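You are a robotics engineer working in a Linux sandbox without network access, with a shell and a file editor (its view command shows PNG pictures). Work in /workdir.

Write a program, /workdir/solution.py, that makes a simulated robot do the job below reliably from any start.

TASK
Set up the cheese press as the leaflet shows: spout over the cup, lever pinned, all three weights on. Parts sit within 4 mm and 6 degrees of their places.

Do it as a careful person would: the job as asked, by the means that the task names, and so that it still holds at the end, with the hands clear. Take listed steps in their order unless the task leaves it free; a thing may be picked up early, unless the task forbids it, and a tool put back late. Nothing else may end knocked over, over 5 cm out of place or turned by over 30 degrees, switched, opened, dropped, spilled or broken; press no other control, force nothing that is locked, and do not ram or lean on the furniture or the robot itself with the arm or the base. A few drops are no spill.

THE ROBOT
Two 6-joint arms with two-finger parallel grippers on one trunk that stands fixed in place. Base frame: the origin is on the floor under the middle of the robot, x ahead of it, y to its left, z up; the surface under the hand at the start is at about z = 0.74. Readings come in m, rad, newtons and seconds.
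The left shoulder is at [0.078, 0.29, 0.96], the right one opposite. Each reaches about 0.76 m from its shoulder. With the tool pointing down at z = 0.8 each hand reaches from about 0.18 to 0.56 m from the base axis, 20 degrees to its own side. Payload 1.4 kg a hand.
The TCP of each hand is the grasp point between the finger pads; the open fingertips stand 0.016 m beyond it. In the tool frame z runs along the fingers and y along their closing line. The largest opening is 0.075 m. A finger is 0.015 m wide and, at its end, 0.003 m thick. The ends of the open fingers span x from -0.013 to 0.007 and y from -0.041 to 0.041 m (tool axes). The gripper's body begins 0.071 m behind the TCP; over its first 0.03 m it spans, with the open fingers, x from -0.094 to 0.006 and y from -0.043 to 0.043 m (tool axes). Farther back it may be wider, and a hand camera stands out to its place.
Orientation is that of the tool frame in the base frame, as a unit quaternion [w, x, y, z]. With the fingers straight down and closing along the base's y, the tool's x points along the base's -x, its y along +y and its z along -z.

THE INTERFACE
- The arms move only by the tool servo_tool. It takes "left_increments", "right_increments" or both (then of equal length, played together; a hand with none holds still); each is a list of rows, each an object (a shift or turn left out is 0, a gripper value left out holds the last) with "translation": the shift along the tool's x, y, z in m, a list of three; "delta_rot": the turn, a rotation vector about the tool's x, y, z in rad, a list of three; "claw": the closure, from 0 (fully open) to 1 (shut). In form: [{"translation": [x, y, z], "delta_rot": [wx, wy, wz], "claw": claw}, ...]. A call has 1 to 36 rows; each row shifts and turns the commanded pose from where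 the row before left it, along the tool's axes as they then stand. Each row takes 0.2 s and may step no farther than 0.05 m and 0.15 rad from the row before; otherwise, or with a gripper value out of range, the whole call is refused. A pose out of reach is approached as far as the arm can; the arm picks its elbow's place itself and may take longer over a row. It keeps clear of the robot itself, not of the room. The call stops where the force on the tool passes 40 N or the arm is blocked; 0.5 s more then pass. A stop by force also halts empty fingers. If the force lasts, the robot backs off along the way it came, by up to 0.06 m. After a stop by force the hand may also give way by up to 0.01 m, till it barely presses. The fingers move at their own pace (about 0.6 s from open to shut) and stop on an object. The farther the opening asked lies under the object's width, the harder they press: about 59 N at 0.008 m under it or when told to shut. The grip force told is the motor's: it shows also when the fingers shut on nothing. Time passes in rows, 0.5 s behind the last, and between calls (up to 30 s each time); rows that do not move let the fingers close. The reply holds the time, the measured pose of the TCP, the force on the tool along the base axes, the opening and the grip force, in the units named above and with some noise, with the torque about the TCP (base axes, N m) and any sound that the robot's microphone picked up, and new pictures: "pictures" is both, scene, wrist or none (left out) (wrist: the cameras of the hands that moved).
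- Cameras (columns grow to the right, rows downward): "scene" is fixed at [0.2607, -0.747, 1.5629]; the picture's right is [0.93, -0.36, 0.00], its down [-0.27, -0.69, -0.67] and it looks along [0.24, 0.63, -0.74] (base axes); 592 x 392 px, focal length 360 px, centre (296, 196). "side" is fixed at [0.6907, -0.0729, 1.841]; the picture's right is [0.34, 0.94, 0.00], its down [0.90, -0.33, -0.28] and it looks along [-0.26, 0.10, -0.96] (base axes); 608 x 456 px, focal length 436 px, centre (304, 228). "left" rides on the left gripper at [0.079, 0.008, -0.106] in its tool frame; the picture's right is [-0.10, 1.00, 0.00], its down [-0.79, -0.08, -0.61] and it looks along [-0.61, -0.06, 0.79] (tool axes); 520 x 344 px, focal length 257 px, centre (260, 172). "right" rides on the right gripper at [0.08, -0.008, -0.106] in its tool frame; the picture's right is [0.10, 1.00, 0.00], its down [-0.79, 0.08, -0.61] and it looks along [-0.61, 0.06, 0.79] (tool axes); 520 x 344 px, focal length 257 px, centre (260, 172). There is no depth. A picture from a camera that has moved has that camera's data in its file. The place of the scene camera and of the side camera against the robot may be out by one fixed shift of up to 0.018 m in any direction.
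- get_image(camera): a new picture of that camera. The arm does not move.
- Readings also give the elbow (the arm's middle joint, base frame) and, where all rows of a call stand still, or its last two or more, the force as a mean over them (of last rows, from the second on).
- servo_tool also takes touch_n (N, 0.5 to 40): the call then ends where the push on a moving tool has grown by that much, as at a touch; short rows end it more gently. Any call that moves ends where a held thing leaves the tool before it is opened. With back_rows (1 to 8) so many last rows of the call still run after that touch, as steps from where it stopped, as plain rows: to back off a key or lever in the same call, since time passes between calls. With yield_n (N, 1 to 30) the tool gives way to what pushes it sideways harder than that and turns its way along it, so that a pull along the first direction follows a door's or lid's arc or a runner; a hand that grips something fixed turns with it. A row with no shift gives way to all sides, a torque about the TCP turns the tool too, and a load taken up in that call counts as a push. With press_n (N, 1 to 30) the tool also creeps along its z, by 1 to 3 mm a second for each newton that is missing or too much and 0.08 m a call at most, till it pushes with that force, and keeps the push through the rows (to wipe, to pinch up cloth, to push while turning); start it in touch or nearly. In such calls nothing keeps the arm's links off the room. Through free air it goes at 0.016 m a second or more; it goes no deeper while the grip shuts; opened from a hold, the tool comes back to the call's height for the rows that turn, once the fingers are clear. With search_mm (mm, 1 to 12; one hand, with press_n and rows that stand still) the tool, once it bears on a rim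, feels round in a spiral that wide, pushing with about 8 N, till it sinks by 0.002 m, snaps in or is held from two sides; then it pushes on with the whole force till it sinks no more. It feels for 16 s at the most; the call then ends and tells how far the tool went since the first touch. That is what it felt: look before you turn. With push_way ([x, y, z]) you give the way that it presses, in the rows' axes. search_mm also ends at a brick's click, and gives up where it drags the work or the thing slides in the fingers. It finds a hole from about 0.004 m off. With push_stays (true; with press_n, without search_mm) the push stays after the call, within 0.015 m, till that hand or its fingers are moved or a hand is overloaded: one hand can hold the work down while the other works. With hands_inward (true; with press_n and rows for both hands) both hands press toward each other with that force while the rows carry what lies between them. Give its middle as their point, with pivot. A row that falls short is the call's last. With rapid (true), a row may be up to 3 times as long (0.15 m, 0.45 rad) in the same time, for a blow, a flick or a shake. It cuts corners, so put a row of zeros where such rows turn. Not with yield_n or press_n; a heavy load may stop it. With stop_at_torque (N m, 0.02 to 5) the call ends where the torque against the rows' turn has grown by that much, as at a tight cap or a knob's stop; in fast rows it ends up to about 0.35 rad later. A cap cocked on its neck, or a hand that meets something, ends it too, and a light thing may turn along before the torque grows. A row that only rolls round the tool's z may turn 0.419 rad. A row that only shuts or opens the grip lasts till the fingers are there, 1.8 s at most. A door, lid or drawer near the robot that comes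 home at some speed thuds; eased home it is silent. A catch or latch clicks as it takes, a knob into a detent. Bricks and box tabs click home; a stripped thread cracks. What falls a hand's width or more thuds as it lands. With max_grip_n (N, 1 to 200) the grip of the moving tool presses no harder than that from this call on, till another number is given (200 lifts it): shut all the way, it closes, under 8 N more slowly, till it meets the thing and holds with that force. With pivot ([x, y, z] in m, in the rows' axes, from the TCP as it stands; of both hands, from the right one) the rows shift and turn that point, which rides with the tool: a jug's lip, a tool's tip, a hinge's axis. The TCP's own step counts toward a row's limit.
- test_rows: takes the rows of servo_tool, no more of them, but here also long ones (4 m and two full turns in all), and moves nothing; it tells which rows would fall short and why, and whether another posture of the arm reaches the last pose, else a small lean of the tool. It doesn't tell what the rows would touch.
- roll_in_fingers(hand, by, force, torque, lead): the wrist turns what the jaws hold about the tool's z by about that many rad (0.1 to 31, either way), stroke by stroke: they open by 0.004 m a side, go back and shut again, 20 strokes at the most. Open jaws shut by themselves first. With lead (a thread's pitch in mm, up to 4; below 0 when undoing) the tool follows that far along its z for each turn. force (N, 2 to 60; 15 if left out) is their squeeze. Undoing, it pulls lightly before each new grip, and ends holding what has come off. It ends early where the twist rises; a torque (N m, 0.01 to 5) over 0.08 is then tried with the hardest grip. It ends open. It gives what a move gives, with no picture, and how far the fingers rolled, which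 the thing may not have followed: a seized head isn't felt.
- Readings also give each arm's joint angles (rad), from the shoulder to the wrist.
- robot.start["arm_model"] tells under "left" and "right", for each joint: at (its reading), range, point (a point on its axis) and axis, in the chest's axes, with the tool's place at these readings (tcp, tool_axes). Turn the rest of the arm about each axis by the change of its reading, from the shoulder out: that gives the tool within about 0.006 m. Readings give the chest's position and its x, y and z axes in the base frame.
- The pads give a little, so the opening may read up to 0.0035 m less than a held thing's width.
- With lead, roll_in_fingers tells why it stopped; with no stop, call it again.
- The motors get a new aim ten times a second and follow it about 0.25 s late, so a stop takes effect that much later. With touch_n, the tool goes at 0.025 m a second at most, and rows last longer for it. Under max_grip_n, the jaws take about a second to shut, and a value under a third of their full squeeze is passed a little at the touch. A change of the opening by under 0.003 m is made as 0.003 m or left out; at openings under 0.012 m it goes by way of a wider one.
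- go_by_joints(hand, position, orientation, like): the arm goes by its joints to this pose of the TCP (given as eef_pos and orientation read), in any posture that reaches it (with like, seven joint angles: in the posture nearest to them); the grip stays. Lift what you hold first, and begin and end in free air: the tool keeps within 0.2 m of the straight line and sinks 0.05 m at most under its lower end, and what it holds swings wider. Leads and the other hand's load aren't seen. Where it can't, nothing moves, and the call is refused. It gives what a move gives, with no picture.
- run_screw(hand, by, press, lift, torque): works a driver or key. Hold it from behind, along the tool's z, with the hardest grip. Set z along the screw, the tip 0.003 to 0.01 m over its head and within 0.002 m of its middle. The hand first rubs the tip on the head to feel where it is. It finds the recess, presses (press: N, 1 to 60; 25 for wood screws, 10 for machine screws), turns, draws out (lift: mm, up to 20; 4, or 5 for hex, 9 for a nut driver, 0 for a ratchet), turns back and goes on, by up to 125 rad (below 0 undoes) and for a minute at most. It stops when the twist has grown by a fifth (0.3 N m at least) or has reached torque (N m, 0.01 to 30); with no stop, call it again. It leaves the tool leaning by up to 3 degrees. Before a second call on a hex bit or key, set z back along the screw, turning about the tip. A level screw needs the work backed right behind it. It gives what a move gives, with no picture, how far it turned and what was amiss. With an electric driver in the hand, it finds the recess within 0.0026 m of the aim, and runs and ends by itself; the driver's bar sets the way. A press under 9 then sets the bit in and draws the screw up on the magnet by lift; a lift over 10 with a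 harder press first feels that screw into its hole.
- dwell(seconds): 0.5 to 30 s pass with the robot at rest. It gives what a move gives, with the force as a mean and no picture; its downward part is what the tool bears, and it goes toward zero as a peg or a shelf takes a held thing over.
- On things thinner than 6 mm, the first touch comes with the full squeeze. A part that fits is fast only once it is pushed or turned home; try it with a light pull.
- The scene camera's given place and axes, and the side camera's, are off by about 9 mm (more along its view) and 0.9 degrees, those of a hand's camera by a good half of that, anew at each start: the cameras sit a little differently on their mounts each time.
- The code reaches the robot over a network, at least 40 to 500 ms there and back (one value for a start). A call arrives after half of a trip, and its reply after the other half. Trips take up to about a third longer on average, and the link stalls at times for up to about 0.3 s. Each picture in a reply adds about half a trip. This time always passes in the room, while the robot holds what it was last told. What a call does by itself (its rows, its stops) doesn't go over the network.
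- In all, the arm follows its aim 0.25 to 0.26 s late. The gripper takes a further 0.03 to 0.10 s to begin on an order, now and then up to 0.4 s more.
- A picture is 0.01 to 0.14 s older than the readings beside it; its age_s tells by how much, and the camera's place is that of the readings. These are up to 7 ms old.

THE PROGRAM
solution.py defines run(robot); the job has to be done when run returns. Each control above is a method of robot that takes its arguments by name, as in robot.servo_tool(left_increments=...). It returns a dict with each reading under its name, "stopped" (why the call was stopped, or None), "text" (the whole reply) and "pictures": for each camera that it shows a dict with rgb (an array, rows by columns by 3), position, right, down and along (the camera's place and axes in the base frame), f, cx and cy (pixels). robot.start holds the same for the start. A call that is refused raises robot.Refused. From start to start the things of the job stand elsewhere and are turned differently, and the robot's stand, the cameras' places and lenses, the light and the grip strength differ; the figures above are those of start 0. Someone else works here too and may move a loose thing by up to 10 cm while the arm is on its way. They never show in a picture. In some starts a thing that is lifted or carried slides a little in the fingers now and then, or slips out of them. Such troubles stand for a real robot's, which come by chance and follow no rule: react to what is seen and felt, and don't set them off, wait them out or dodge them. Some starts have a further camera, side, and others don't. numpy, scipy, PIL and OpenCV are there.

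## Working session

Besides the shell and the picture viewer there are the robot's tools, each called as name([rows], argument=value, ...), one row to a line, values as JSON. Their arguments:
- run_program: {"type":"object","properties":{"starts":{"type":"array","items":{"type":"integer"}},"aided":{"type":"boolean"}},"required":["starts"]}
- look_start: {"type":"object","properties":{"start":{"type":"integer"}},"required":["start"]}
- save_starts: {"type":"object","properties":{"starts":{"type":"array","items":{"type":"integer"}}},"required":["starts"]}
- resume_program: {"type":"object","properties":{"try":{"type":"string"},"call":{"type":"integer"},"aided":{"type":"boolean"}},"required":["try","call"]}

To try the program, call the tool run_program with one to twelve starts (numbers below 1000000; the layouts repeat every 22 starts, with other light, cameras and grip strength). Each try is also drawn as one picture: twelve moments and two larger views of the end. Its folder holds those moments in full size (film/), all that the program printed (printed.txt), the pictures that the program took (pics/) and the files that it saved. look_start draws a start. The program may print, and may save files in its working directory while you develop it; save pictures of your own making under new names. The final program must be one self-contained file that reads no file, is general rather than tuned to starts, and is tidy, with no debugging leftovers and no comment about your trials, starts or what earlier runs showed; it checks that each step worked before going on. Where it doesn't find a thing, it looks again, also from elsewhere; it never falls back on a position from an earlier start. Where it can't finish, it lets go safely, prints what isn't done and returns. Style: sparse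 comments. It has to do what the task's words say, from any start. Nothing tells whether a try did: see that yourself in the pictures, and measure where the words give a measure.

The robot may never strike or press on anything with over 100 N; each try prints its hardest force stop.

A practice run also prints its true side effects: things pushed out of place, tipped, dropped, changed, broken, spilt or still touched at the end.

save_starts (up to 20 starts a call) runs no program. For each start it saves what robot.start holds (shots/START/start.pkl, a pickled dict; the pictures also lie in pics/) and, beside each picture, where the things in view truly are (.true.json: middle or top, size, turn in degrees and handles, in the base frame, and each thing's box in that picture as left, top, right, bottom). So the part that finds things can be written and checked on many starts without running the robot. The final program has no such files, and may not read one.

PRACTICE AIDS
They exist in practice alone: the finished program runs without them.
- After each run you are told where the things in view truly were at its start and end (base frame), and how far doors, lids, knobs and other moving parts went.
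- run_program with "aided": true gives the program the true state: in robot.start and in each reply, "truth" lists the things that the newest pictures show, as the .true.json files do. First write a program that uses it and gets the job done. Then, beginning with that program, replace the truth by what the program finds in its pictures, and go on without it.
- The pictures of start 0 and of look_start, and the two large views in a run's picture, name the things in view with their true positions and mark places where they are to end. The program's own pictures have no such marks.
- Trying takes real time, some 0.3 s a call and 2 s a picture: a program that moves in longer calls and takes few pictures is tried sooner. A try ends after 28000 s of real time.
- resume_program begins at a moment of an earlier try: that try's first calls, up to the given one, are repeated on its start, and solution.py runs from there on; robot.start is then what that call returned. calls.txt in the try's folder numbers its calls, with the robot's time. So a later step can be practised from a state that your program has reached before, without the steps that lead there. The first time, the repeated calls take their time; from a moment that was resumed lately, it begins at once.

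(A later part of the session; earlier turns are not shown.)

```bash
cd /workdir && cut -c1-170 runs/008_start9/log.txt | awk '/STEP/{f=1} f' | head -48; grep -E "TROUBLE|find|calib|!!" runs/008_start9/log.txt | cut -c1-170
```

```text
  43   97.5 STEP cup
  43   97.5   plan cup: handover cost 5.8 left (0.260 0.116 0.758) pitch 2 
  43   97.5   TAKE cup left
  44  121.1    !! servo_tool {"left joints allow a turn about the tool's z of": [1.222, -2.967]}
  44  121.1     travel left (0.262 0.113 0.815) pitch 2 
  45  121.1     look l bas:88(-1.5 -2.3 -0.7) cup:74(-1.4 -6.5 -0.1) wei:90(-1.4 -3.8 -0.5) 
  46  122.8    !! servo_tool {"left joints allow a turn about the tool's z of": [0.524, -3.142]}
  46  122.8       glide l off [-0.5 -0.  -1.5  7.9 -3.7 -6.3] lag [-1.2  0.3 -0. ] F [ 0.2 -0.2  0. ] 
  47  122.8     look l bas:88(-1.4 -2.4 -0.8) cup:49(-0.5 -0.6 1.9) wei:91(-1.5 -3.8 -0.5) 
  48  124.3    !! servo_tool {"left joints allow a turn about the tool's z of": [0.524, -3.142]}
  48  124.3       glide l off [ 1.  -0.8  1.7 -2.8 -2.7 -2.5] lag [-2.3  1.2 -2.1] F [ 1.6 -2.1 -1.5] 
  49  125.3    !! servo_tool {"left joints allow a turn about the tool's z of": [0.524, -3.142]}
  49  125.3       glide l off [-0.3  0.6  0.4 -0.9 -1.  -4.3] lag [-1.7  0.4 -2.1] F [0.1 0.  0.4] 
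  50  128.1    !! servo_tool {"left joints allow a turn about the tool's z of": [0.698, -3.142]}
  50  128.1     grip left 0.0 -> 51.7 mm 16 N 
  51  129.9    !! servo_tool {"left joints allow a turn about the tool's z of": [1.047, -3.142]}
  51  129.9       glide l off [-3.3  2.5 -4.3  4.5  4.3 -1.7] lag [ 1.6 -1.9  2.3] F [ 0.3 -0.3 -0.8] 
  52  129.9     look l bas:88(-1.8 -3.3 -0.7) cup:46(-1.2 -0.8 1.1) lev:88(-2.6 -5.9 -0.1) wei:90(-2.0 -4.9 -0.4) 
  52  129.9   plan cup: handover cost 4.5 left (0.257 0.125 0.800) pitch 5 
  52  129.9   HAND_OVER cup left
  53  135.2    !! servo_tool {"left joints allow a turn about the tool's z of": [1.571, -2.618]}
  54  139.8    !! servo_tool {"left joints allow a turn about the tool's z of": [2.094, -1.745]}
  54  139.8     travel left (0.359 -0.103 1.104) pitch 102 
  55  139.8     look l bas?0(-1.8 -3.3 -0.7) cup:40(-0.1 0.2 -0.7) 
  55  139.8   TAKE cup right
  56  143.6    !! servo_tool {"right joints allow a turn about the tool's z of": [1.571, -2.618]}
  56  143.6     travel right (0.336 -0.161 1.134) pitch 65 
  57  143.6     look r bas:88(-2.8 -4.5 -0.7) cup?41(-1.2 -1.2 -0.9) pos:89(-3.1 -4.9 0.1) wei:94(-3.0 -5.7 -0.4) 
  57  143.6   TROUBLE cup: it is not to be seen
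  57  143.6   plan cup: handover cost 4.6 left (0.358 -0.105 1.104) pitch 102 
  58  147.8    !! servo_tool {"right joints allow a turn about the tool's z of": [2.793, -1.571]}
  58  147.8     travel right (0.287 -0.434 1.030) pitch 9 
  58  147.8   HAND_OVER cup left
  59  151.0    !! servo_tool {"left joints allow a turn about the tool's z of": [2.094, -1.92]}
  59  151.0     travel left (0.522 -0.109 1.042) pitch 106 
  60  151.0     look l bas?0(-2.8 -4.5 -0.7) cup:51(-2.0 -2.1 -1.7) 
  60  151.0   TAKE cup right
  61  155.1    !! servo_tool {"right joints allow a turn about the tool's z of": [1.745, -2.443]}
  61  155.1     travel right (0.501 -0.170 1.066) pitch 71 
  62  155.1     look r lea:97 cup?38(-3.1 -2.8 -1.7) 
  62  155.1   TROUBLE cup: it is not to be seen
  62  155.1   plan cup: handover cost 4.6 left (0.522 -0.109 1.042) pitch 106 
  63  159.7    !! servo_tool {"right joints allow a turn about the tool's z of": [2.793, -1.571]}
  63  159.7     travel right (0.288 -0.434 1.030) pitch 8 
  63  159.7   HAND_OVER cup left
  64  161.9    !! servo_tool {"left joints allow a turn about the tool's z of": [2.269, -1.571]}
  64  161.9     travel left (0.453 -0.100 1.046) pitch 103 
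  65  161.9     look l bas?0(-2.4 -5.1 -0.7) cup:36(-3.3 -3.1 -0.1) 
   1    3.1    !! servo_tool {"left joints allow a turn about the tool's z of": [1.571, -2.793]}
   2    7.1    !! servo_tool {"right joints allow a turn about the tool's z of": [1.92, -2.269]}
   3    7.1   find base True [471.8  92.  844. ] tilt 0 (-11.2 -4.0 0.0) 1.29/0.86 1.27/0.84 0.87/0.51 
   4   12.1    !! servo_tool {"right joints allow a turn about the tool's z of": [0.698, -0.524]}
   6   19.1    !! servo_tool {"right joints allow a turn about the tool's z of": [0.349, -0.698]}
   8   22.7    !! servo_tool {"right joints allow a turn about the tool's z of": [1.396, -2.618]}
  10   26.1    !! servo_tool {"right joints allow a turn about the tool's z of": [2.443, -1.745]}
  11   26.1   calibrated right dq [ 0.1  0.5  0.3  3.6 -1.3  3.4] t [ 11.1 -13.5  -2.5] base (-7.6 -5.8 -0.2) 
  12   30.2    !! servo_tool {"right joints allow a turn about the tool's z of": [1.222, -2.967]}
  14   32.9    !! servo_tool {"right joints allow a turn about the tool's z of": [1.571, -2.618]}
  16   38.3    !! servo_tool {"right joints allow a turn about the tool's z of": [4.014, -0.175]}
  18   42.7    !! servo_tool {"right joints allow a turn about the tool's z of": [2.269, -1.92]}
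  20   47.0    !! servo_tool {"right joints allow a turn about the tool's z of": [1.396, -2.793]}
  22   51.1    !! servo_tool {"right joints allow a turn about the tool's z of": [2.793, -1.571]}
  23   55.1    !! servo_tool {"left joints allow a turn about the tool's z of": [2.269, -1.92]}
  25   59.8    !! servo_tool {"left joints allow a turn about the tool's z of": [0.524, -3.665]}
  27   66.0    !! servo_tool {"left joints allow a turn about the tool's z of": [3.142, -1.047]}
  29   69.8    !! servo_tool {"left joints allow a turn about the tool's z of": [3.316, -0.873]}
  31   75.1    !! servo_tool {"left joints allow a turn about the tool's z of": [1.047, -3.142]}
  32   75.1   calibrated left dq [-0.3  0.1 -0.  -3.5 -1.3  0.9] t [-16.8   0.9  -1.5] base (-2.3 -2.3 -0.7) 
  33   78.8    !! servo_tool {"left joints allow a turn about the tool's z of": [0.698, -3.491]}
  35   81.3    !! servo_tool {"left joints allow a turn about the tool's z of": [0.524, -3.665]}
  37   84.5    !! servo_tool {"left joints allow a turn about the tool's z of": [1.571, -2.618]}
  39   89.3    !! servo_tool {"left joints allow a turn about the tool's z of": [3.142, -1.047]}
  41   93.8    !! servo_tool {"left joints allow a turn about the tool's z of": [2.618, -1.745]}
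  43   97.5    !! servo_tool {"left joints allow a turn about the tool's z of": [1.571, -2.793]}
  43   97.5   find leaflet True [736.3 -93.  875.5] tilt 1  1.40/0.80 1.12/0.56 1.08/0.55 
  43   97.5   find bar True [ 362.9 -277.7  749. ] tilt 0 (-4.1 -8.7 0.0) 1.32/0.74 1.32/0.74 0.96/0.44 
  43   97.5   find mold True [718.5 332.  769.4] tilt 0 (-1.5 -2.0 -0.6) 1.27/0.77 0.71/0.28 
  43   97.5   find pan True [371.8 441.1 749.5] tilt 0 (-1.2 -1.9 -0.5) 1.40/0.72 
  43   97.5   find follower False [ 0.   0.  16.6] tilt 0  0.70/0.29 0.68/0.35 0.68/0.25 [2.2s]
  43   97.5   find lever True [ 436.4 -272.7  750. ] tilt 0 (-3.6 -7.7 -0.0) 1.13/0.82 1.10/0.80 1.01/0.74 
  43   97.5   find rack True [ 527.6 -270.1  752.5] tilt 0  1.23/0.83 0.73/0.47 0.62/0.45 
  43   97.5   find post True [ 355.6 -119.7  831. ] tilt 0 (-6.4 -7.7 0.0) 1.19/0.59 0.97/0.43 0.75/0.33 
  43   97.5   find cup False [ 0.   0.  16.9] tilt 0  0.83/0.38 0.79/0.38 0.70/0.32 [2.1s]
  43   97.5   find weight 1 True [ 361.5 -467.1  747.5] tilt 0 (-2.5 -9.1 -0.5) 1.33/0.90 1.32/0.91 1.01/0.70 
  43   97.5   find weight 2 True [ 284.4 -236.9  747.5] tilt 0 (-4.6 -8.9 -0.5) 1.32/0.91 0.99/0.64 0.27/0.00 
  43   97.5   find weight 3 True [ 503.9 -127.8  747.5] tilt 0 (-2.1 -3.8 -0.5) 1.07/0.74 0.27/0.00 0.26/0.00 
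  43   97.5   find plunger True [ 262.8 -157.3  780. ] tilt 0 (-5.2 -7.3 -0.0) 0.96/0.72 0.74/0.51 0.65/0.42 [1.7s]
  43   97.5   find pin True [520.2 328.2 749. ] tilt 0 (-2.8 -2.8 0.0) 1.37/0.67 1.11/0.46 1.11/0.44 
  43   97.5   find spindle True [ 619.2 -221.5  754.4] tilt 106 (-5.8 -5.5 0.4) 1.22/0.60 0.98/0.44 0.90/0.35 
  43   97.5   find follower False [ 0.   0.  16.6] tilt 0  0.66/0.48 0.63/0.38 0.63/0.36 [1.6s]
  43   97.5   find cup True [260.5 116.3 758.4] tilt 167 (-0.5 -6.7 1.4) 0.89/0.58 0.83/0.38 0.72/0.33 [1.9s]
  44  121.1    !! servo_tool {"left joints allow a turn about the tool's z of": [1.222, -2.967]}
  46  122.8    !! servo_tool {"left joints allow a turn about the tool's z of": [0.524, -3.142]}
  48  124.3    !! servo_tool {"left joints allow a turn about the tool's z of": [0.524, -3.142]}
  49  125.3    !! servo_tool {"left joints allow a turn about the tool's z of": [0.524, -3.142]}
  50  128.1    !! servo_tool {"left joints allow a turn about the tool's z of": [0.698, -3.142]}
  51  129.9    !! servo_tool {"left joints allow a turn about the tool's z of": [1.047, -3.142]}
  53  135.2    !! servo_tool {"left joints allow a turn about the tool's z of": [1.571, -2.618]}
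  54  139.8    !! servo_tool {"left joints allow a turn about the tool's z of": [2.094, -1.745]}
  56  143.6    !! servo_tool {"right joints allow a turn about the tool's z of": [1.571, -2.618]}
  57  143.6   TROUBLE cup: it is not to be seen
  58  147.8    !! servo_tool {"right joints allow a turn about the tool's z of": [2.793, -1.571]}
  59  151.0    !! servo_tool {"left joints allow a turn about the tool's z of": [2.094, -1.92]}
  61  155.1    !! servo_tool {"right joints allow a turn about the tool's z of": [1.745, -2.443]}
  62  155.1   TROUBLE cup: it is not to be seen
  63  159.7    !! servo_tool {"right joints allow a turn about the tool's z of": [2.793, -1.571]}
  64  161.9    !! servo_tool {"left joints allow a turn about the tool's z of": [2.269, -1.571]}
  66  165.9    !! servo_tool {"right joints allow a turn about the tool's z of": [1.92, -2.269]}
  67  165.9   TROUBLE cup: it has moved
  68  170.0    !! servo_tool {"right joints allow a turn about the tool's z of": [2.793, -1.571]}
  69  172.7    !! servo_tool {"left joints allow a turn about the tool's z of": [2.269, -1.571]}
  71  177.1    !! servo_tool {"right joints allow a turn about the tool's z of": [1.047, -3.142]}
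  73  178.8    !! servo_tool {"right joints allow a turn about the tool's z of": [0.873, -3.142]}
  74  179.8    !! servo_tool {"right joints allow a turn about the tool's z of": [0.873, -3.142]}
  76  181.1    !! servo_tool {"right joints allow a turn about the tool's z of": [0.873, -3.142]}
  77  182.2    !! servo_tool {"right joints allow a turn about the tool's z of": [0.873, -3.142]}
  78  184.7    !! servo_tool {"right joints allow a turn about the tool's z of": [0.873, -3.142]}
  79  185.9    !! servo_tool {"left joints allow a turn about the tool's z of": [2.269, -1.571]}
  80  186.9    !! servo_tool {"left joints allow a turn about the tool's z of": [2.269, -1.571]}
  81  188.5    !! servo_tool {"left joints allow a turn about the tool's z of": [1.745, -1.571]}
  82  194.8    !! servo_tool {"left joints allow a turn about the tool's z of": [1.571, -2.793]}
  83  202.3    !! servo_tool {"right joints allow a turn about the tool's z of": [1.745, -2.443]}
  85  203.8    !! servo_tool {"right joints allow a turn about the tool's z of": [1.745, -2.443]}
  86  204.8    !! servo_tool {"right joints allow a turn about the tool's z of": [1.745, -2.443]}
  88  206.0    !! servo_tool {"right joints allow a turn about the tool's z of": [1.745, -2.443]}
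  89  207.2    !! servo_tool {"right joints allow a turn about the tool's z of": [1.745, -2.443]}
  90  208.4    !! servo_tool {"right joints allow a turn about the tool's z of": [1.745, -2.443]}
  91  209.6    !! servo_tool {"right joints allow a turn about the tool's z of": [1.745, -2.443]}
  92  210.8    !! servo_tool {"right joints allow a turn about the tool's z of": [1.745, -2.443]}
  93  211.8    !! servo_tool {"right joints allow a turn about the tool's z of": [1.745, -2.443]}
  95  213.3    !! servo_tool {"right joints allow a turn about the tool's z of": [1.745, -2.443]}
  96  214.5    !! servo_tool {"right joints allow a turn about the tool's z of": [1.745, -2.443]}
  97  215.8    !! servo_tool {"right joints allow a turn about the tool's z of": [1.745, -2.443]}
  98  216.9    !! servo_tool {"right joints allow a turn about the tool's z of": [1.745, -2.443]}
  99  218.0    !! servo_tool {"right joints allow a turn about the tool's z of": [1.745, -2.443]}
 101  219.1    !! servo_tool {"right joints allow a turn about the tool's z of": [1.745, -2.443]}
 102  220.1    !! servo_tool {"right joints allow a turn about the tool's z of": [1.745, -2.443]}
 103  221.1    !! servo_tool {"right joints allow a turn about the tool's z of": [1.745, -2.443]}
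 104  222.1    !! servo_tool {"right joints allow a turn about the tool's z of": [1.745, -2.443]}
 105  223.3    !! servo_tool {"right joints allow a turn about the tool's z of": [1.745, -2.443]}
 106  224.6    !! servo_tool {"right joints allow a turn about the tool's z of": [1.745, -2.443]}
 107  225.7    !! servo_tool {"right joints allow a turn about the tool's z of": [1.745, -2.443]}
 108  226.9    !! servo_tool {"right joints allow a turn about the tool's z of": [1.745, -2.443]}
 109  227.9    !! servo_tool {"right joints allow a turn about the tool's z of": [1.745, -2.443]}
 111  229.1    !! servo_tool {"right joints allow a turn about the tool's z of": [1.745, -2.443]}
 112  230.1    !! servo_tool {"right joints allow a turn about the tool's z of": [1.745, -2.443]}
 113  231.1    !! servo_tool {"right joints allow a turn about the tool's z of": [1.745, -2.443]}
 114  232.1    !! servo_tool {"right joints allow a turn about the tool's z of": [1.745, -2.443]}
 115  233.1    !! servo_tool {"right joints allow a turn about the tool's z of": [1.745, -2.443]}
 116  234.3    !! servo_tool {"right joints allow a turn about the tool's z of": [1.745, -2.443]}
 117  235.5    !! servo_tool {"right joints allow a turn about the tool's z of": [1.745, -2.443]}
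 118  236.7    !! servo_tool {"right joints allow a turn about the tool's z of": [1.745, -2.443]}
 119  237.9    !! servo_tool {"right joints allow a turn about the tool's z of": [1.745, -2.443]}
 120  238.9    !! servo_tool {"right joints allow a turn about the tool's z of": [1.745, -2.443]}
 122  240.1    !! servo_tool {"right joints allow a turn about the tool's z of": [1.745, -2.443]}
 123  241.1    !! servo_tool {"right joints allow a turn about the tool's z of": [1.745, -2.443]}
 124  242.5    !! servo_tool {"right joints allow a turn about the tool's z of": [1.745, -2.443]}
 125  243.7    !! servo_tool {"right joints allow a turn about the tool's z of": [1.745, -2.443]}
 126  244.9    !! servo_tool {"right joints allow a turn about the tool's z of": [1.745, -2.443]}
 127  246.1    !! servo_tool {"right joints allow a turn about the tool's z of": [1.745, -2.443]}
 128  247.1    !! servo_tool {"right joints allow a turn about the tool's z of": [1.745, -2.443]}
 130  248.7    !! servo_tool {"right joints allow a turn about the tool's z of": [1.745, -2.443]}
 131  249.9    !! servo_tool {"right joints allow a turn about the tool's z of": [1.745, -2.443]}
 132  251.1    !! servo_tool {"right joints allow a turn about the tool's z of": [1.745, -2.443]}
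 133  252.3    !! servo_tool {"right joints allow a turn about the tool's z of": [1.745, -2.443]}
 134  253.3    !! servo_tool {"right joints allow a turn about the tool's z of": [1.745, -2.443]}
< truncated lines 167-400 >
...joints allow a turn about the tool's z of": [1.396, -2.618]}
 402  527.1    !! servo_tool {"right joints allow a turn about the tool's z of": [1.396, -2.618]}
 403  528.3    !! servo_tool {"right joints allow a turn about the tool's z of": [1.396, -2.618]}
 404  529.5    !! servo_tool {"right joints allow a turn about the tool's z of": [1.396, -2.618]}
 405  530.5    !! servo_tool {"right joints allow a turn about the tool's z of": [1.396, -2.618]}
 407  532.1    !! servo_tool {"right joints allow a turn about the tool's z of": [1.396, -2.618]}
 408  533.3    !! servo_tool {"right joints allow a turn about the tool's z of": [1.396, -2.618]}
 409  534.5    !! servo_tool {"right joints allow a turn about the tool's z of": [1.396, -2.618]}
 410  535.7    !! servo_tool {"right joints allow a turn about the tool's z of": [1.396, -2.618]}
 412  536.9    !! servo_tool {"right joints allow a turn about the tool's z of": [1.396, -2.618]}
 413  537.9    !! servo_tool {"right joints allow a turn about the tool's z of": [1.396, -2.618]}
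 414  539.3    !! servo_tool {"right joints allow a turn about the tool's z of": [1.396, -2.618]}
 415  540.5    !! servo_tool {"right joints allow a turn about the tool's z of": [1.396, -2.618]}
 416  541.7    !! servo_tool {"right joints allow a turn about the tool's z of": [1.396, -2.618]}
 417  542.9    !! servo_tool {"right joints allow a turn about the tool's z of": [1.396, -2.618]}
 418  543.9    !! servo_tool {"right joints allow a turn about the tool's z of": [1.396, -2.618]}
 420  545.1    !! servo_tool {"right joints allow a turn about the tool's z of": [1.396, -2.618]}
 421  546.1    !! servo_tool {"right joints allow a turn about the tool's z of": [1.396, -2.618]}
 422  547.1    !! servo_tool {"right joints allow a turn about the tool's z of": [1.396, -2.618]}
 423  548.5    !! servo_tool {"right joints allow a turn about the tool's z of": [1.396, -2.618]}
 424  549.7    !! servo_tool {"right joints allow a turn about the tool's z of": [1.396, -2.618]}
 425  551.0    !! servo_tool {"right joints allow a turn about the tool's z of": [1.396, -2.618]}
 426  552.2    !! servo_tool {"right joints allow a turn about the tool's z of": [1.396, -2.618]}
 427  553.2    !! servo_tool {"right joints allow a turn about the tool's z of": [1.396, -2.618]}
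 429  554.4    !! servo_tool {"right joints allow a turn about the tool's z of": [1.396, -2.618]}
 430  555.4    !! servo_tool {"right joints allow a turn about the tool's z of": [1.396, -2.618]}
 431  556.4    !! servo_tool {"right joints allow a turn about the tool's z of": [1.396, -2.618]}
 432  557.4    !! servo_tool {"right joints allow a turn about the tool's z of": [1.396, -2.618]}
 433  558.8    !! servo_tool {"right joints allow a turn about the tool's z of": [1.396, -2.618]}
 434  560.0    !! servo_tool {"right joints allow a turn about the tool's z of": [1.396, -2.618]}
 435  561.2    !! servo_tool {"right joints allow a turn about the tool's z of": [1.396, -2.618]}
 436  562.4    !! servo_tool {"right joints allow a turn about the tool's z of": [1.396, -2.618]}
 437  563.4    !! servo_tool {"right joints allow a turn about the tool's z of": [1.396, -2.618]}
 439  564.6    !! servo_tool {"right joints allow a turn about the tool's z of": [1.396, -2.618]}
 440  566.0    !! servo_tool {"right joints allow a turn about the tool's z of": [1.396, -2.618]}
 441  567.2    !! servo_tool {"right joints allow a turn about the tool's z of": [1.396, -2.618]}
 442  568.4    !! servo_tool {"right joints allow a turn about the tool's z of": [1.396, -2.618]}
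 443  569.6    !! servo_tool {"right joints allow a turn about the tool's z of": [1.396, -2.618]}
 445  570.8    !! servo_tool {"right joints allow a turn about the tool's z of": [1.396, -2.618]}
 446  572.2    !! servo_tool {"right joints allow a turn about the tool's z of": [1.396, -2.618]}
 447  573.4    !! servo_tool {"right joints allow a turn about the tool's z of": [1.396, -2.618]}
 448  574.6    !! servo_tool {"right joints allow a turn about the tool's z of": [1.396, -2.618]}
 449  575.8    !! servo_tool {"right joints allow a turn about the tool's z of": [1.396, -2.618]}
 450  576.8    !! servo_tool {"right joints allow a turn about the tool's z of": [1.396, -2.618]}
 452  577.9    !! servo_tool {"right joints allow a turn about the tool's z of": [1.396, -2.618]}
 453  579.0    !! servo_tool {"right joints allow a turn about the tool's z of": [1.396, -2.618]}
 454  580.0    !! servo_tool {"right joints allow a turn about the tool's z of": [1.396, -2.618]}
 455  581.4    !! servo_tool {"right joints allow a turn about the tool's z of": [1.396, -2.618]}
 456  582.6    !! servo_tool {"right joints allow a turn about the tool's z of": [1.396, -2.618]}
 457  583.8    !! servo_tool {"right joints allow a turn about the tool's z of": [1.396, -2.618]}
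 458  585.0    !! servo_tool {"right joints allow a turn about the tool's z of": [1.396, -2.618]}
 459  586.0    !! servo_tool {"right joints allow a turn about the tool's z of": [1.396, -2.618]}
 461  587.2    !! servo_tool {"right joints allow a turn about the tool's z of": [1.396, -2.618]}
 462  588.2    !! servo_tool {"right joints allow a turn about the tool's z of": [1.396, -2.618]}
 463  589.4    !! servo_tool {"right joints allow a turn about the tool's z of": [1.396, -2.618]}
 464  590.6    !! servo_tool {"right joints allow a turn about the tool's z of": [1.396, -2.618]}
 465  591.8    !! servo_tool {"right joints allow a turn about the tool's z of": [1.396, -2.618]}
 466  593.0    !! servo_tool {"right joints allow a turn about the tool's z of": [1.396, -2.618]}
 467  594.0    !! servo_tool {"right joints allow a turn about the tool's z of": [1.396, -2.618]}
 469  595.2    !! servo_tool {"right joints allow a turn about the tool's z of": [1.396, -2.618]}
 470  596.1    !! servo_tool {"right joints allow a turn about the tool's z of": [1.396, -2.618]}
 471  597.2    !! servo_tool {"right joints allow a turn about the tool's z of": [1.396, -2.618]}
 472  598.6    !! servo_tool {"right joints allow a turn about the tool's z of": [1.396, -2.618]}
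 473  599.8    !! servo_tool {"right joints allow a turn about the tool's z of": [1.396, -2.618]}
 474  601.0    !! servo_tool {"right joints allow a turn about the tool's z of": [1.396, -2.618]}
 475  602.4    !! servo_tool {"right joints allow a turn about the tool's z of": [1.396, -2.618]}
 475  602.4   TROUBLE cup: it does not go in
 476  603.5    !! servo_tool {"right joints allow a turn about the tool's z of": [1.396, -2.618]}
 478  604.9    !! servo_tool {"right joints allow a turn about the tool's z of": [1.396, -2.618]}
 479  605.9    !! servo_tool {"right joints allow a turn about the tool's z of": [1.396, -2.618]}
 481  607.1    !! servo_tool {"right joints allow a turn about the tool's z of": [1.396, -2.618]}
 482  608.3    !! servo_tool {"right joints allow a turn about the tool's z of": [1.396, -2.618]}
 483  609.5    !! servo_tool {"right joints allow a turn about the tool's z of": [1.396, -2.618]}
 484  610.7    !! servo_tool {"right joints allow a turn about the tool's z of": [1.396, -2.618]}
 485  611.9    !! servo_tool {"right joints allow a turn about the tool's z of": [1.396, -2.618]}
 486  612.9    !! servo_tool {"right joints allow a turn about the tool's z of": [1.396, -2.618]}
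 488  614.5    !! servo_tool {"right joints allow a turn about the tool's z of": [1.396, -2.618]}
 489  615.7    !! servo_tool {"right joints allow a turn about the tool's z of": [1.396, -2.618]}
 490  616.9    !! servo_tool {"right joints allow a turn about the tool's z of": [1.396, -2.618]}
 491  618.1    !! servo_tool {"right joints allow a turn about the tool's z of": [1.396, -2.618]}
 492  619.1    !! servo_tool {"right joints allow a turn about the tool's z of": [1.396, -2.618]}
 494  620.2    !! servo_tool {"right joints allow a turn about the tool's z of": [1.396, -2.618]}
 495  621.2    !! servo_tool {"right joints allow a turn about the tool's z of": [1.396, -2.618]}
 496  622.6    !! servo_tool {"right joints allow a turn about the tool's z of": [1.396, -2.618]}
 497  623.8    !! servo_tool {"right joints allow a turn about the tool's z of": [1.396, -2.618]}
 498  625.0    !! servo_tool {"right joints allow a turn about the tool's z of": [1.396, -2.618]}
 499  626.2    !! servo_tool {"right joints allow a turn about the tool's z of": [1.396, -2.618]}
 500  627.2    !! servo_tool {"right joints allow a turn about the tool's z of": [1.396, -2.618]}
 502  628.4    !! servo_tool {"right joints allow a turn about the tool's z of": [1.396, -2.618]}
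 503  629.8    !! servo_tool {"right joints allow a turn about the tool's z of": [1.396, -2.618]}
 504  631.0    !! servo_tool {"right joints allow a turn about the tool's z of": [1.396, -2.618]}
 505  632.2    !! servo_tool {"right joints allow a turn about the tool's z of": [1.396, -2.618]}
 506  633.4    !! servo_tool {"right joints allow a turn about the tool's z of": [1.396, -2.618]}
 508  634.9    !! servo_tool {"right joints allow a turn about the tool's z of": [1.396, -2.618]}
 509  635.9    !! servo_tool {"right joints allow a turn about the tool's z of": [1.396, -2.618]}
 510  636.9    !! servo_tool {"right joints allow a turn about the tool's z of": [1.396, -2.618]}
 511  637.9    !! servo_tool {"right joints allow a turn about the tool's z of": [1.396, -2.618]}
 512  639.1    !! servo_tool {"right joints allow a turn about the tool's z of": [1.396, -2.618]}
 513  640.3    !! servo_tool {"right joints allow a turn about the tool's z of": [1.396, -2.618]}
 514  641.5    !! servo_tool {"right joints allow a turn about the tool's z of": [1.396, -2.618]}
 515  642.7    !! servo_tool {"right joints allow a turn about the tool's z of": [1.396, -2.618]}
 516  643.7    !! servo_tool {"right joints allow a turn about the tool's z of": [1.396, -2.618]}
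 518  644.9    !! servo_tool {"right joints allow a turn about the tool's z of": [1.396, -2.618]}
 519  645.9    !! servo_tool {"right joints allow a turn about the tool's z of": [1.396, -2.618]}
 520  647.3    !! servo_tool {"right joints allow a turn about the tool's z of": [1.396, -2.618]}
 521  648.5    !! servo_tool {"right joints allow a turn about the tool's z of": [1.396, -2.618]}
 522  649.7    !! servo_tool {"right joints allow a turn about the tool's z of": [1.396, -2.618]}
 523  650.9    !! servo_tool {"right joints allow a turn about the tool's z of": [1.396, -2.618]}
 524  651.9    !! servo_tool {"right joints allow a turn about the tool's z of": [1.396, -2.618]}
 526  653.1    !! servo_tool {"right joints allow a turn about the tool's z of": [1.396, -2.618]}
 527  654.3    !! servo_tool {"right joints allow a turn about the tool's z of": [1.396, -2.618]}
 528  655.5    !! servo_tool {"right joints allow a turn about the tool's z of": [1.396, -2.618]}
 529  656.7    !! servo_tool {"right joints allow a turn about the tool's z of": [1.396, -2.618]}
 530  658.0    !! servo_tool {"right joints allow a turn about the tool's z of": [1.396, -2.618]}
 531  659.0    !! servo_tool {"right joints allow a turn about the tool's z of": [1.396, -2.618]}
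 533  660.1    !! servo_tool {"right joints allow a turn about the tool's z of": [1.396, -2.618]}
 534  661.1    !! servo_tool {"right joints allow a turn about the tool's z of": [1.396, -2.618]}
 535  662.5    !! servo_tool {"right joints allow a turn about the tool's z of": [1.396, -2.618]}
 536  663.7    !! servo_tool {"right joints allow a turn about the tool's z of": [1.396, -2.618]}
 537  664.9    !! servo_tool {"right joints allow a turn about the tool's z of": [1.396, -2.618]}
 538  666.1    !! servo_tool {"right joints allow a turn about the tool's z of": [1.396, -2.618]}
 539  667.1    !! servo_tool {"right joints allow a turn about the tool's z of": [1.396, -2.618]}
 541  668.3    !! servo_tool {"right joints allow a turn about the tool's z of": [1.396, -2.618]}
 542  669.3    !! servo_tool {"right joints allow a turn about the tool's z of": [1.396, -2.618]}
 543  670.5    !! servo_tool {"right joints allow a turn about the tool's z of": [1.396, -2.618]}
 544  671.7    !! servo_tool {"right joints allow a turn about the tool's z of": [1.396, -2.618]}
 545  672.9    !! servo_tool {"right joints allow a turn about the tool's z of": [1.396, -2.618]}
 546  674.1    !! servo_tool {"right joints allow a turn about the tool's z of": [1.396, -2.618]}
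 547  675.1    !! servo_tool {"right joints allow a turn about the tool's z of": [1.396, -2.618]}
 549  676.2    !! servo_tool {"right joints allow a turn about the tool's z of": [1.396, -2.618]}
 550  677.2    !! servo_tool {"right joints allow a turn about the tool's z of": [1.396, -2.618]}
 551  678.2    !! servo_tool {"right joints allow a turn about the tool's z of": [1.396, -2.618]}
 552  679.2    !! servo_tool {"right joints allow a turn about the tool's z of": [1.396, -2.618]}
 553  680.2    !! servo_tool {"right joints allow a turn about the tool's z of": [1.396, -2.618]}
 554  681.4    !! servo_tool {"right joints allow a turn about the tool's z of": [1.396, -2.618]}
 555  682.6    !! servo_tool {"right joints allow a turn about the tool's z of": [1.396, -2.618]}
 556  683.8    !! servo_tool {"right joints allow a turn about the tool's z of": [1.396, -2.618]}
 557  685.2    !! servo_tool {"right joints allow a turn about the tool's z of": [1.396, -2.618]}
 558  686.2    !! servo_tool {"right joints allow a turn about the tool's z of": [1.396, -2.618]}
 560  687.6    !! servo_tool {"right joints allow a turn about the tool's z of": [1.396, -2.618]}
 561  688.6    !! servo_tool {"right joints allow a turn about the tool's z of": [1.396, -2.618]}
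 562  689.6    !! servo_tool {"right joints allow a turn about the tool's z of": [1.396, -2.618]}
 563  690.6    !! servo_tool {"right joints allow a turn about the tool's z of": [1.396, -2.618]}
 564  692.0    !! servo_tool {"right joints allow a turn about the tool's z of": [1.396, -2.618]}
 565  693.2    !! servo_tool {"right joints allow a turn about the tool's z of": [1.396, -2.618]}
 566  694.4    !! servo_tool {"right joints allow a turn about the tool's z of": [1.396, -2.618]}
 567  695.6    !! servo_tool {"right joints allow a turn about the tool's z of": [1.396, -2.618]}
 568  696.6    !! servo_tool {"right joints allow a turn about the tool's z of": [1.396, -2.618]}
 570  697.8    !! servo_tool {"right joints allow a turn about the tool's z of": [1.396, -2.618]}
 571  699.2    !! servo_tool {"right joints allow a turn about the tool's z of": [1.396, -2.618]}
 572  700.4    !! servo_tool {"right joints allow a turn about the tool's z of": [1.396, -2.618]}
 573  701.6    !! servo_tool {"right joints allow a turn about the tool's z of": [1.396, -2.618]}
 574  703.0    !! servo_tool {"right joints allow a turn about the tool's z of": [1.396, -2.618]}
 574  703.0   TROUBLE cup: it does not go in
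```

```bash
cd /workdir; ls; wc -l src/*.py dev/*.py; cat build.py; cat dev/hooks.py
```

```text
S.py
build.py
dev
dv.py
ex
mont.py
pics
rl.py
runs
shots
solution.py
src
start0
t_all.py
t_cam.py
t_crop.py
t_dbg.py
t_err.py
t_err2.py
t_find.py
t_fing.py
t_lab.py
t_plan.py
t_rough.py
t_track.py
tl.py
v
   163 src/a_geometry.py
   247 src/b_shapes.py
   223 src/c_world.py
    39 src/d_body.py
   279 src/e_vision.py
   210 src/f_search.py
   126 src/g_room.py
   214 src/h_plan.py
   235 src/i_pilot.py
   251 src/j_job.py
    34 dev/fric.py
   120 dev/hooks.py
    22 dev/survey0.py
  2163 total
"""build.py [final | NAME]: concatenates src/*.py (+ dev/hooks.py + dev/NAME.py) into solution.py"""
import sys,glob
def source(): return ''.join(open(f).read() for f in sorted(glob.glob('/workdir/src/*.py')))
if __name__=='__main__':
    s=source()
    if sys.argv[1]!='final':
        s+='\n\n'+open('/workdir/dev/hooks.py').read()
        for n in sys.argv[1:]:
            if '=' in n: s+='\n'+n+'\n'
            elif n!='dev': s+='\n\n'+open(f'/workdir/dev/{n}.py').read()
    compile(s,'solution.py','exec')
    open('/workdir/solution.py','w').write(s.rstrip()+'\n')
    print(len(s.splitlines()),'lines')
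import pickle as _pickle, time as _time, traceback as _tb, os as _os
cv2.setNumThreads(1)
np.set_printoptions(precision=1, suppress=True, linewidth=200)
RESUME = UPTO = None
_NAME = {'cheese press base': 'base', 'guide post': 'post', 'cross bar': 'bar', 'plunger': 'plunger', 'press lever': 'lever', 'pivot pin': 'pin', 'weight spindle': 'spindle', 'iron weight': 'weight', 'follower': 'follower', 'whey cup': 'cup', 'curd mold': 'mold', 'drip pan': 'pan'}
_tap = None


def say(*a):
    if _tap: print('%4d %6.1f' % (_tap.n, _tap.clock), *a, file=_tap.text, flush=True)


class Tap:
    def __init__(s, robot):
        global _tap
        s.robot, s.start, s.Refused, s.n, s.clock, s.last = robot, robot.start, robot.Refused, 0, 0, robot.start
        s.f, s.text, _tap = open('log.pkl', 'wb'), open('log.txt', 'w'), s
        s.keep('start', {}, robot.start)

    def keep(s, *rec):
        _pickle.dump((s.n, *rec), s.f); s.f.flush()

    def __getattr__(s, name):
        def call(**k):
            r = getattr(s.robot, name)(**k)
            s.n += 1; s.clock = r.get('clock', s.clock); s.last = r
            s.keep(name, k, {**r, 'pictures': {c: {**p, 'rgb': cv2.imencode('.jpg', p['rgb'], [1, 97, cv2.IMWRITE_JPEG_SAMPLING_FACTOR, cv2.IMWRITE_JPEG_SAMPLING_FACTOR_444])[1]} for c, p in r.get('pictures', {}).items()}})
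            extra = {x: v for x, v in r.items() if v and not x.startswith(('left_', 'right_', 'chest')) and x not in ('clock', 'text', 'pictures', 'truth')}
            if extra: say('   !!', name, extra)
            return r
        return call


def _wrap(owner, name, before=None, after=None):
    f = owner[name] if isinstance(owner, dict) else getattr(owner, name)
    def g(*a, **k):
        if before: say(before(*a, **k))
        t0 = _time.process_time()
        r = f(*a, **k)
        if after: say(after(r, *a, **k), '[%.1fs]' % (_time.process_time() - t0) if _time.process_time() - t0 > 1.5 else '')
        return r
    owner.__setitem__(name, g) if isinstance(owner, dict) else setattr(owner, name, g)


def _err(t):
    c = [np.array(x['centre']) for x in _tap.last.get('truth') or [] if _NAME.get(x['name']) == t.kind]
    if not c: return ''
    e = min((t.middle - x for x in c), key=norm) * 1e3
    return '(%.1f %.1f %.1f)' % tuple(e) if norm(e) > 1.5 or t.holder else ''


def _looked(seen, job, arm, *wanted):
    w = job.world
    _tap.keep('look', arm.name, dict(cam=arm.camera.pose, tools=[a.tool for a in w.arms], beads=[body_beads(a.links, a.width) for a in w.arms], things={t.name: t.pose for t in w.known()}))
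    return '    look %s ' % arm.name[0] + ' '.join('%s%s%.0f%s' % (t.name[:3], ':' if t in seen else '?', 100 * (getattr(t, 'share', 0) or 0), _err(t)) for t in w.things.values() if t in seen or t in wanted)


def _glid(r, job, arm, T, *a, **k):
    f = _tap.last[arm.name + '_contact_force']
    return '      glide %s off %s lag %s F %s' % (arm.name[0], apart(T, arm.tool) * 1e3, apart(arm.reading, arm.command)[:3] * 1e3, np.array(f))


def _at(arm, T): return '%s (%.3f %.3f %.3f) pitch %.0f' % (arm.name, *T[:3, 3], math.acos(-T[2, 2]) / DEG)


_g = globals()
_wrap(Pilot, 'look', after=_looked)
_wrap(Pilot, 'glide', after=_glid)
_wrap(Pilot, 'travel', after=lambda r, j, arm, *a: '    travel ' + _at(arm, arm.tool))
_wrap(Pilot, 'grip', after=lambda r, j, arm, o, **k: '    grip %s %.1f -> %.1f mm %.0f N' % (arm.name, o * 1e3, arm.width * 1e3, _tap.last[arm.name + '_finger_force']))
_wrap(Pilot, 'mislay', lambda j, t: '  MISLAID ' + t.name)
_wrap(Pilot, 'seek', lambda j, t, *a: '  SEEK ' + t.name)
_wrap(Pilot, 'calibrate', after=lambda r, j, a: '  calibrated %s dq %s t %s base %s' % (a.name, a.errors[:6] / DEG, a.errors[11:14] * 1e3, _err(j.world.base)))
_wrap(_g, 'find', after=lambda r, v, t, *a, **k: '  find %s %s %s tilt %.0f %s %s' % (t.name, r, t.middle * 1e3, math.acos(min(1, t.pose[2, 2])) / DEG, _err(t) if r else '', ' '.join('%.2f/%.2f' % d for d in sorted(t.debug)[::-1][:3])))
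_wrap(_g, 'plan', after=lambda m, t, *a, **k: '  plan %s: %s cost %.1f %s' % (t.name, m.kind, m.cost, _at(m.arm, t.pose @ m.first.grip)))
_wrap(Job, 'recover', lambda j, t, e: '  TROUBLE %s: %s' % (t.name, e))
_wrap(Job, 'misfit', after=lambda r, j, t, s: '  misfit %s %.1f mm %.1f deg' % (t.name, r[0] * 1e3, r[1] / DEG))
for _n in ('take', 'fit', 'put_down', 'hand_over'): _wrap(Job, _n, lambda j, a, t, *x, _n=_n: '  %s %s %s' % (_n.upper(), t.name, a.name))


class _P(_pickle.Pickler):
    def persistent_id(s, o):
        if isinstance(o, type) and _g.get(o.__name__) is o and o.__module__ == Job.__module__: return 'c' + o.__name__
        if isinstance(o, Shape): return 's' + next(k for k, v in SHAPES.items() if v is o)
        if isinstance(o, (Tap, View)): return 'r'


class _U(_pickle.Unpickler):
    def persistent_load(s, i): return _g[i[1:]] if i[0] == 'c' else SHAPES[i[1:]] if i[0] == 's' else None


_mount = Job.mount


def _mount_saved(job, step, *a, **k):
    if UPTO and STEPS.index(step) >= UPTO: raise SystemExit
    with open('ck_%d.pkl' % _tap.n, 'wb') as f: _P(f).dump((_tap.n, job))
    say('STEP', step.name)
    r = _mount(job, step, *a, **k)
    say('DONE' if r else 'FAILED', step.name)
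    return r


Job.mount, _run = _mount_saved, run


def run(robot):
    tap = Tap(robot)
    try:
        if RESUME:
            tap.n, job = _U(open(RESUME, 'rb')).load()
            job.robot, job.views = tap, []
            job.assemble()
        else:
            _run(tap)
    except SystemExit:
        pass
    except Exception:
        say(_tb.format_exc()); print(_tb.format_exc()[-600:])
    say('END cpu %.0f' % _time.process_time())
```

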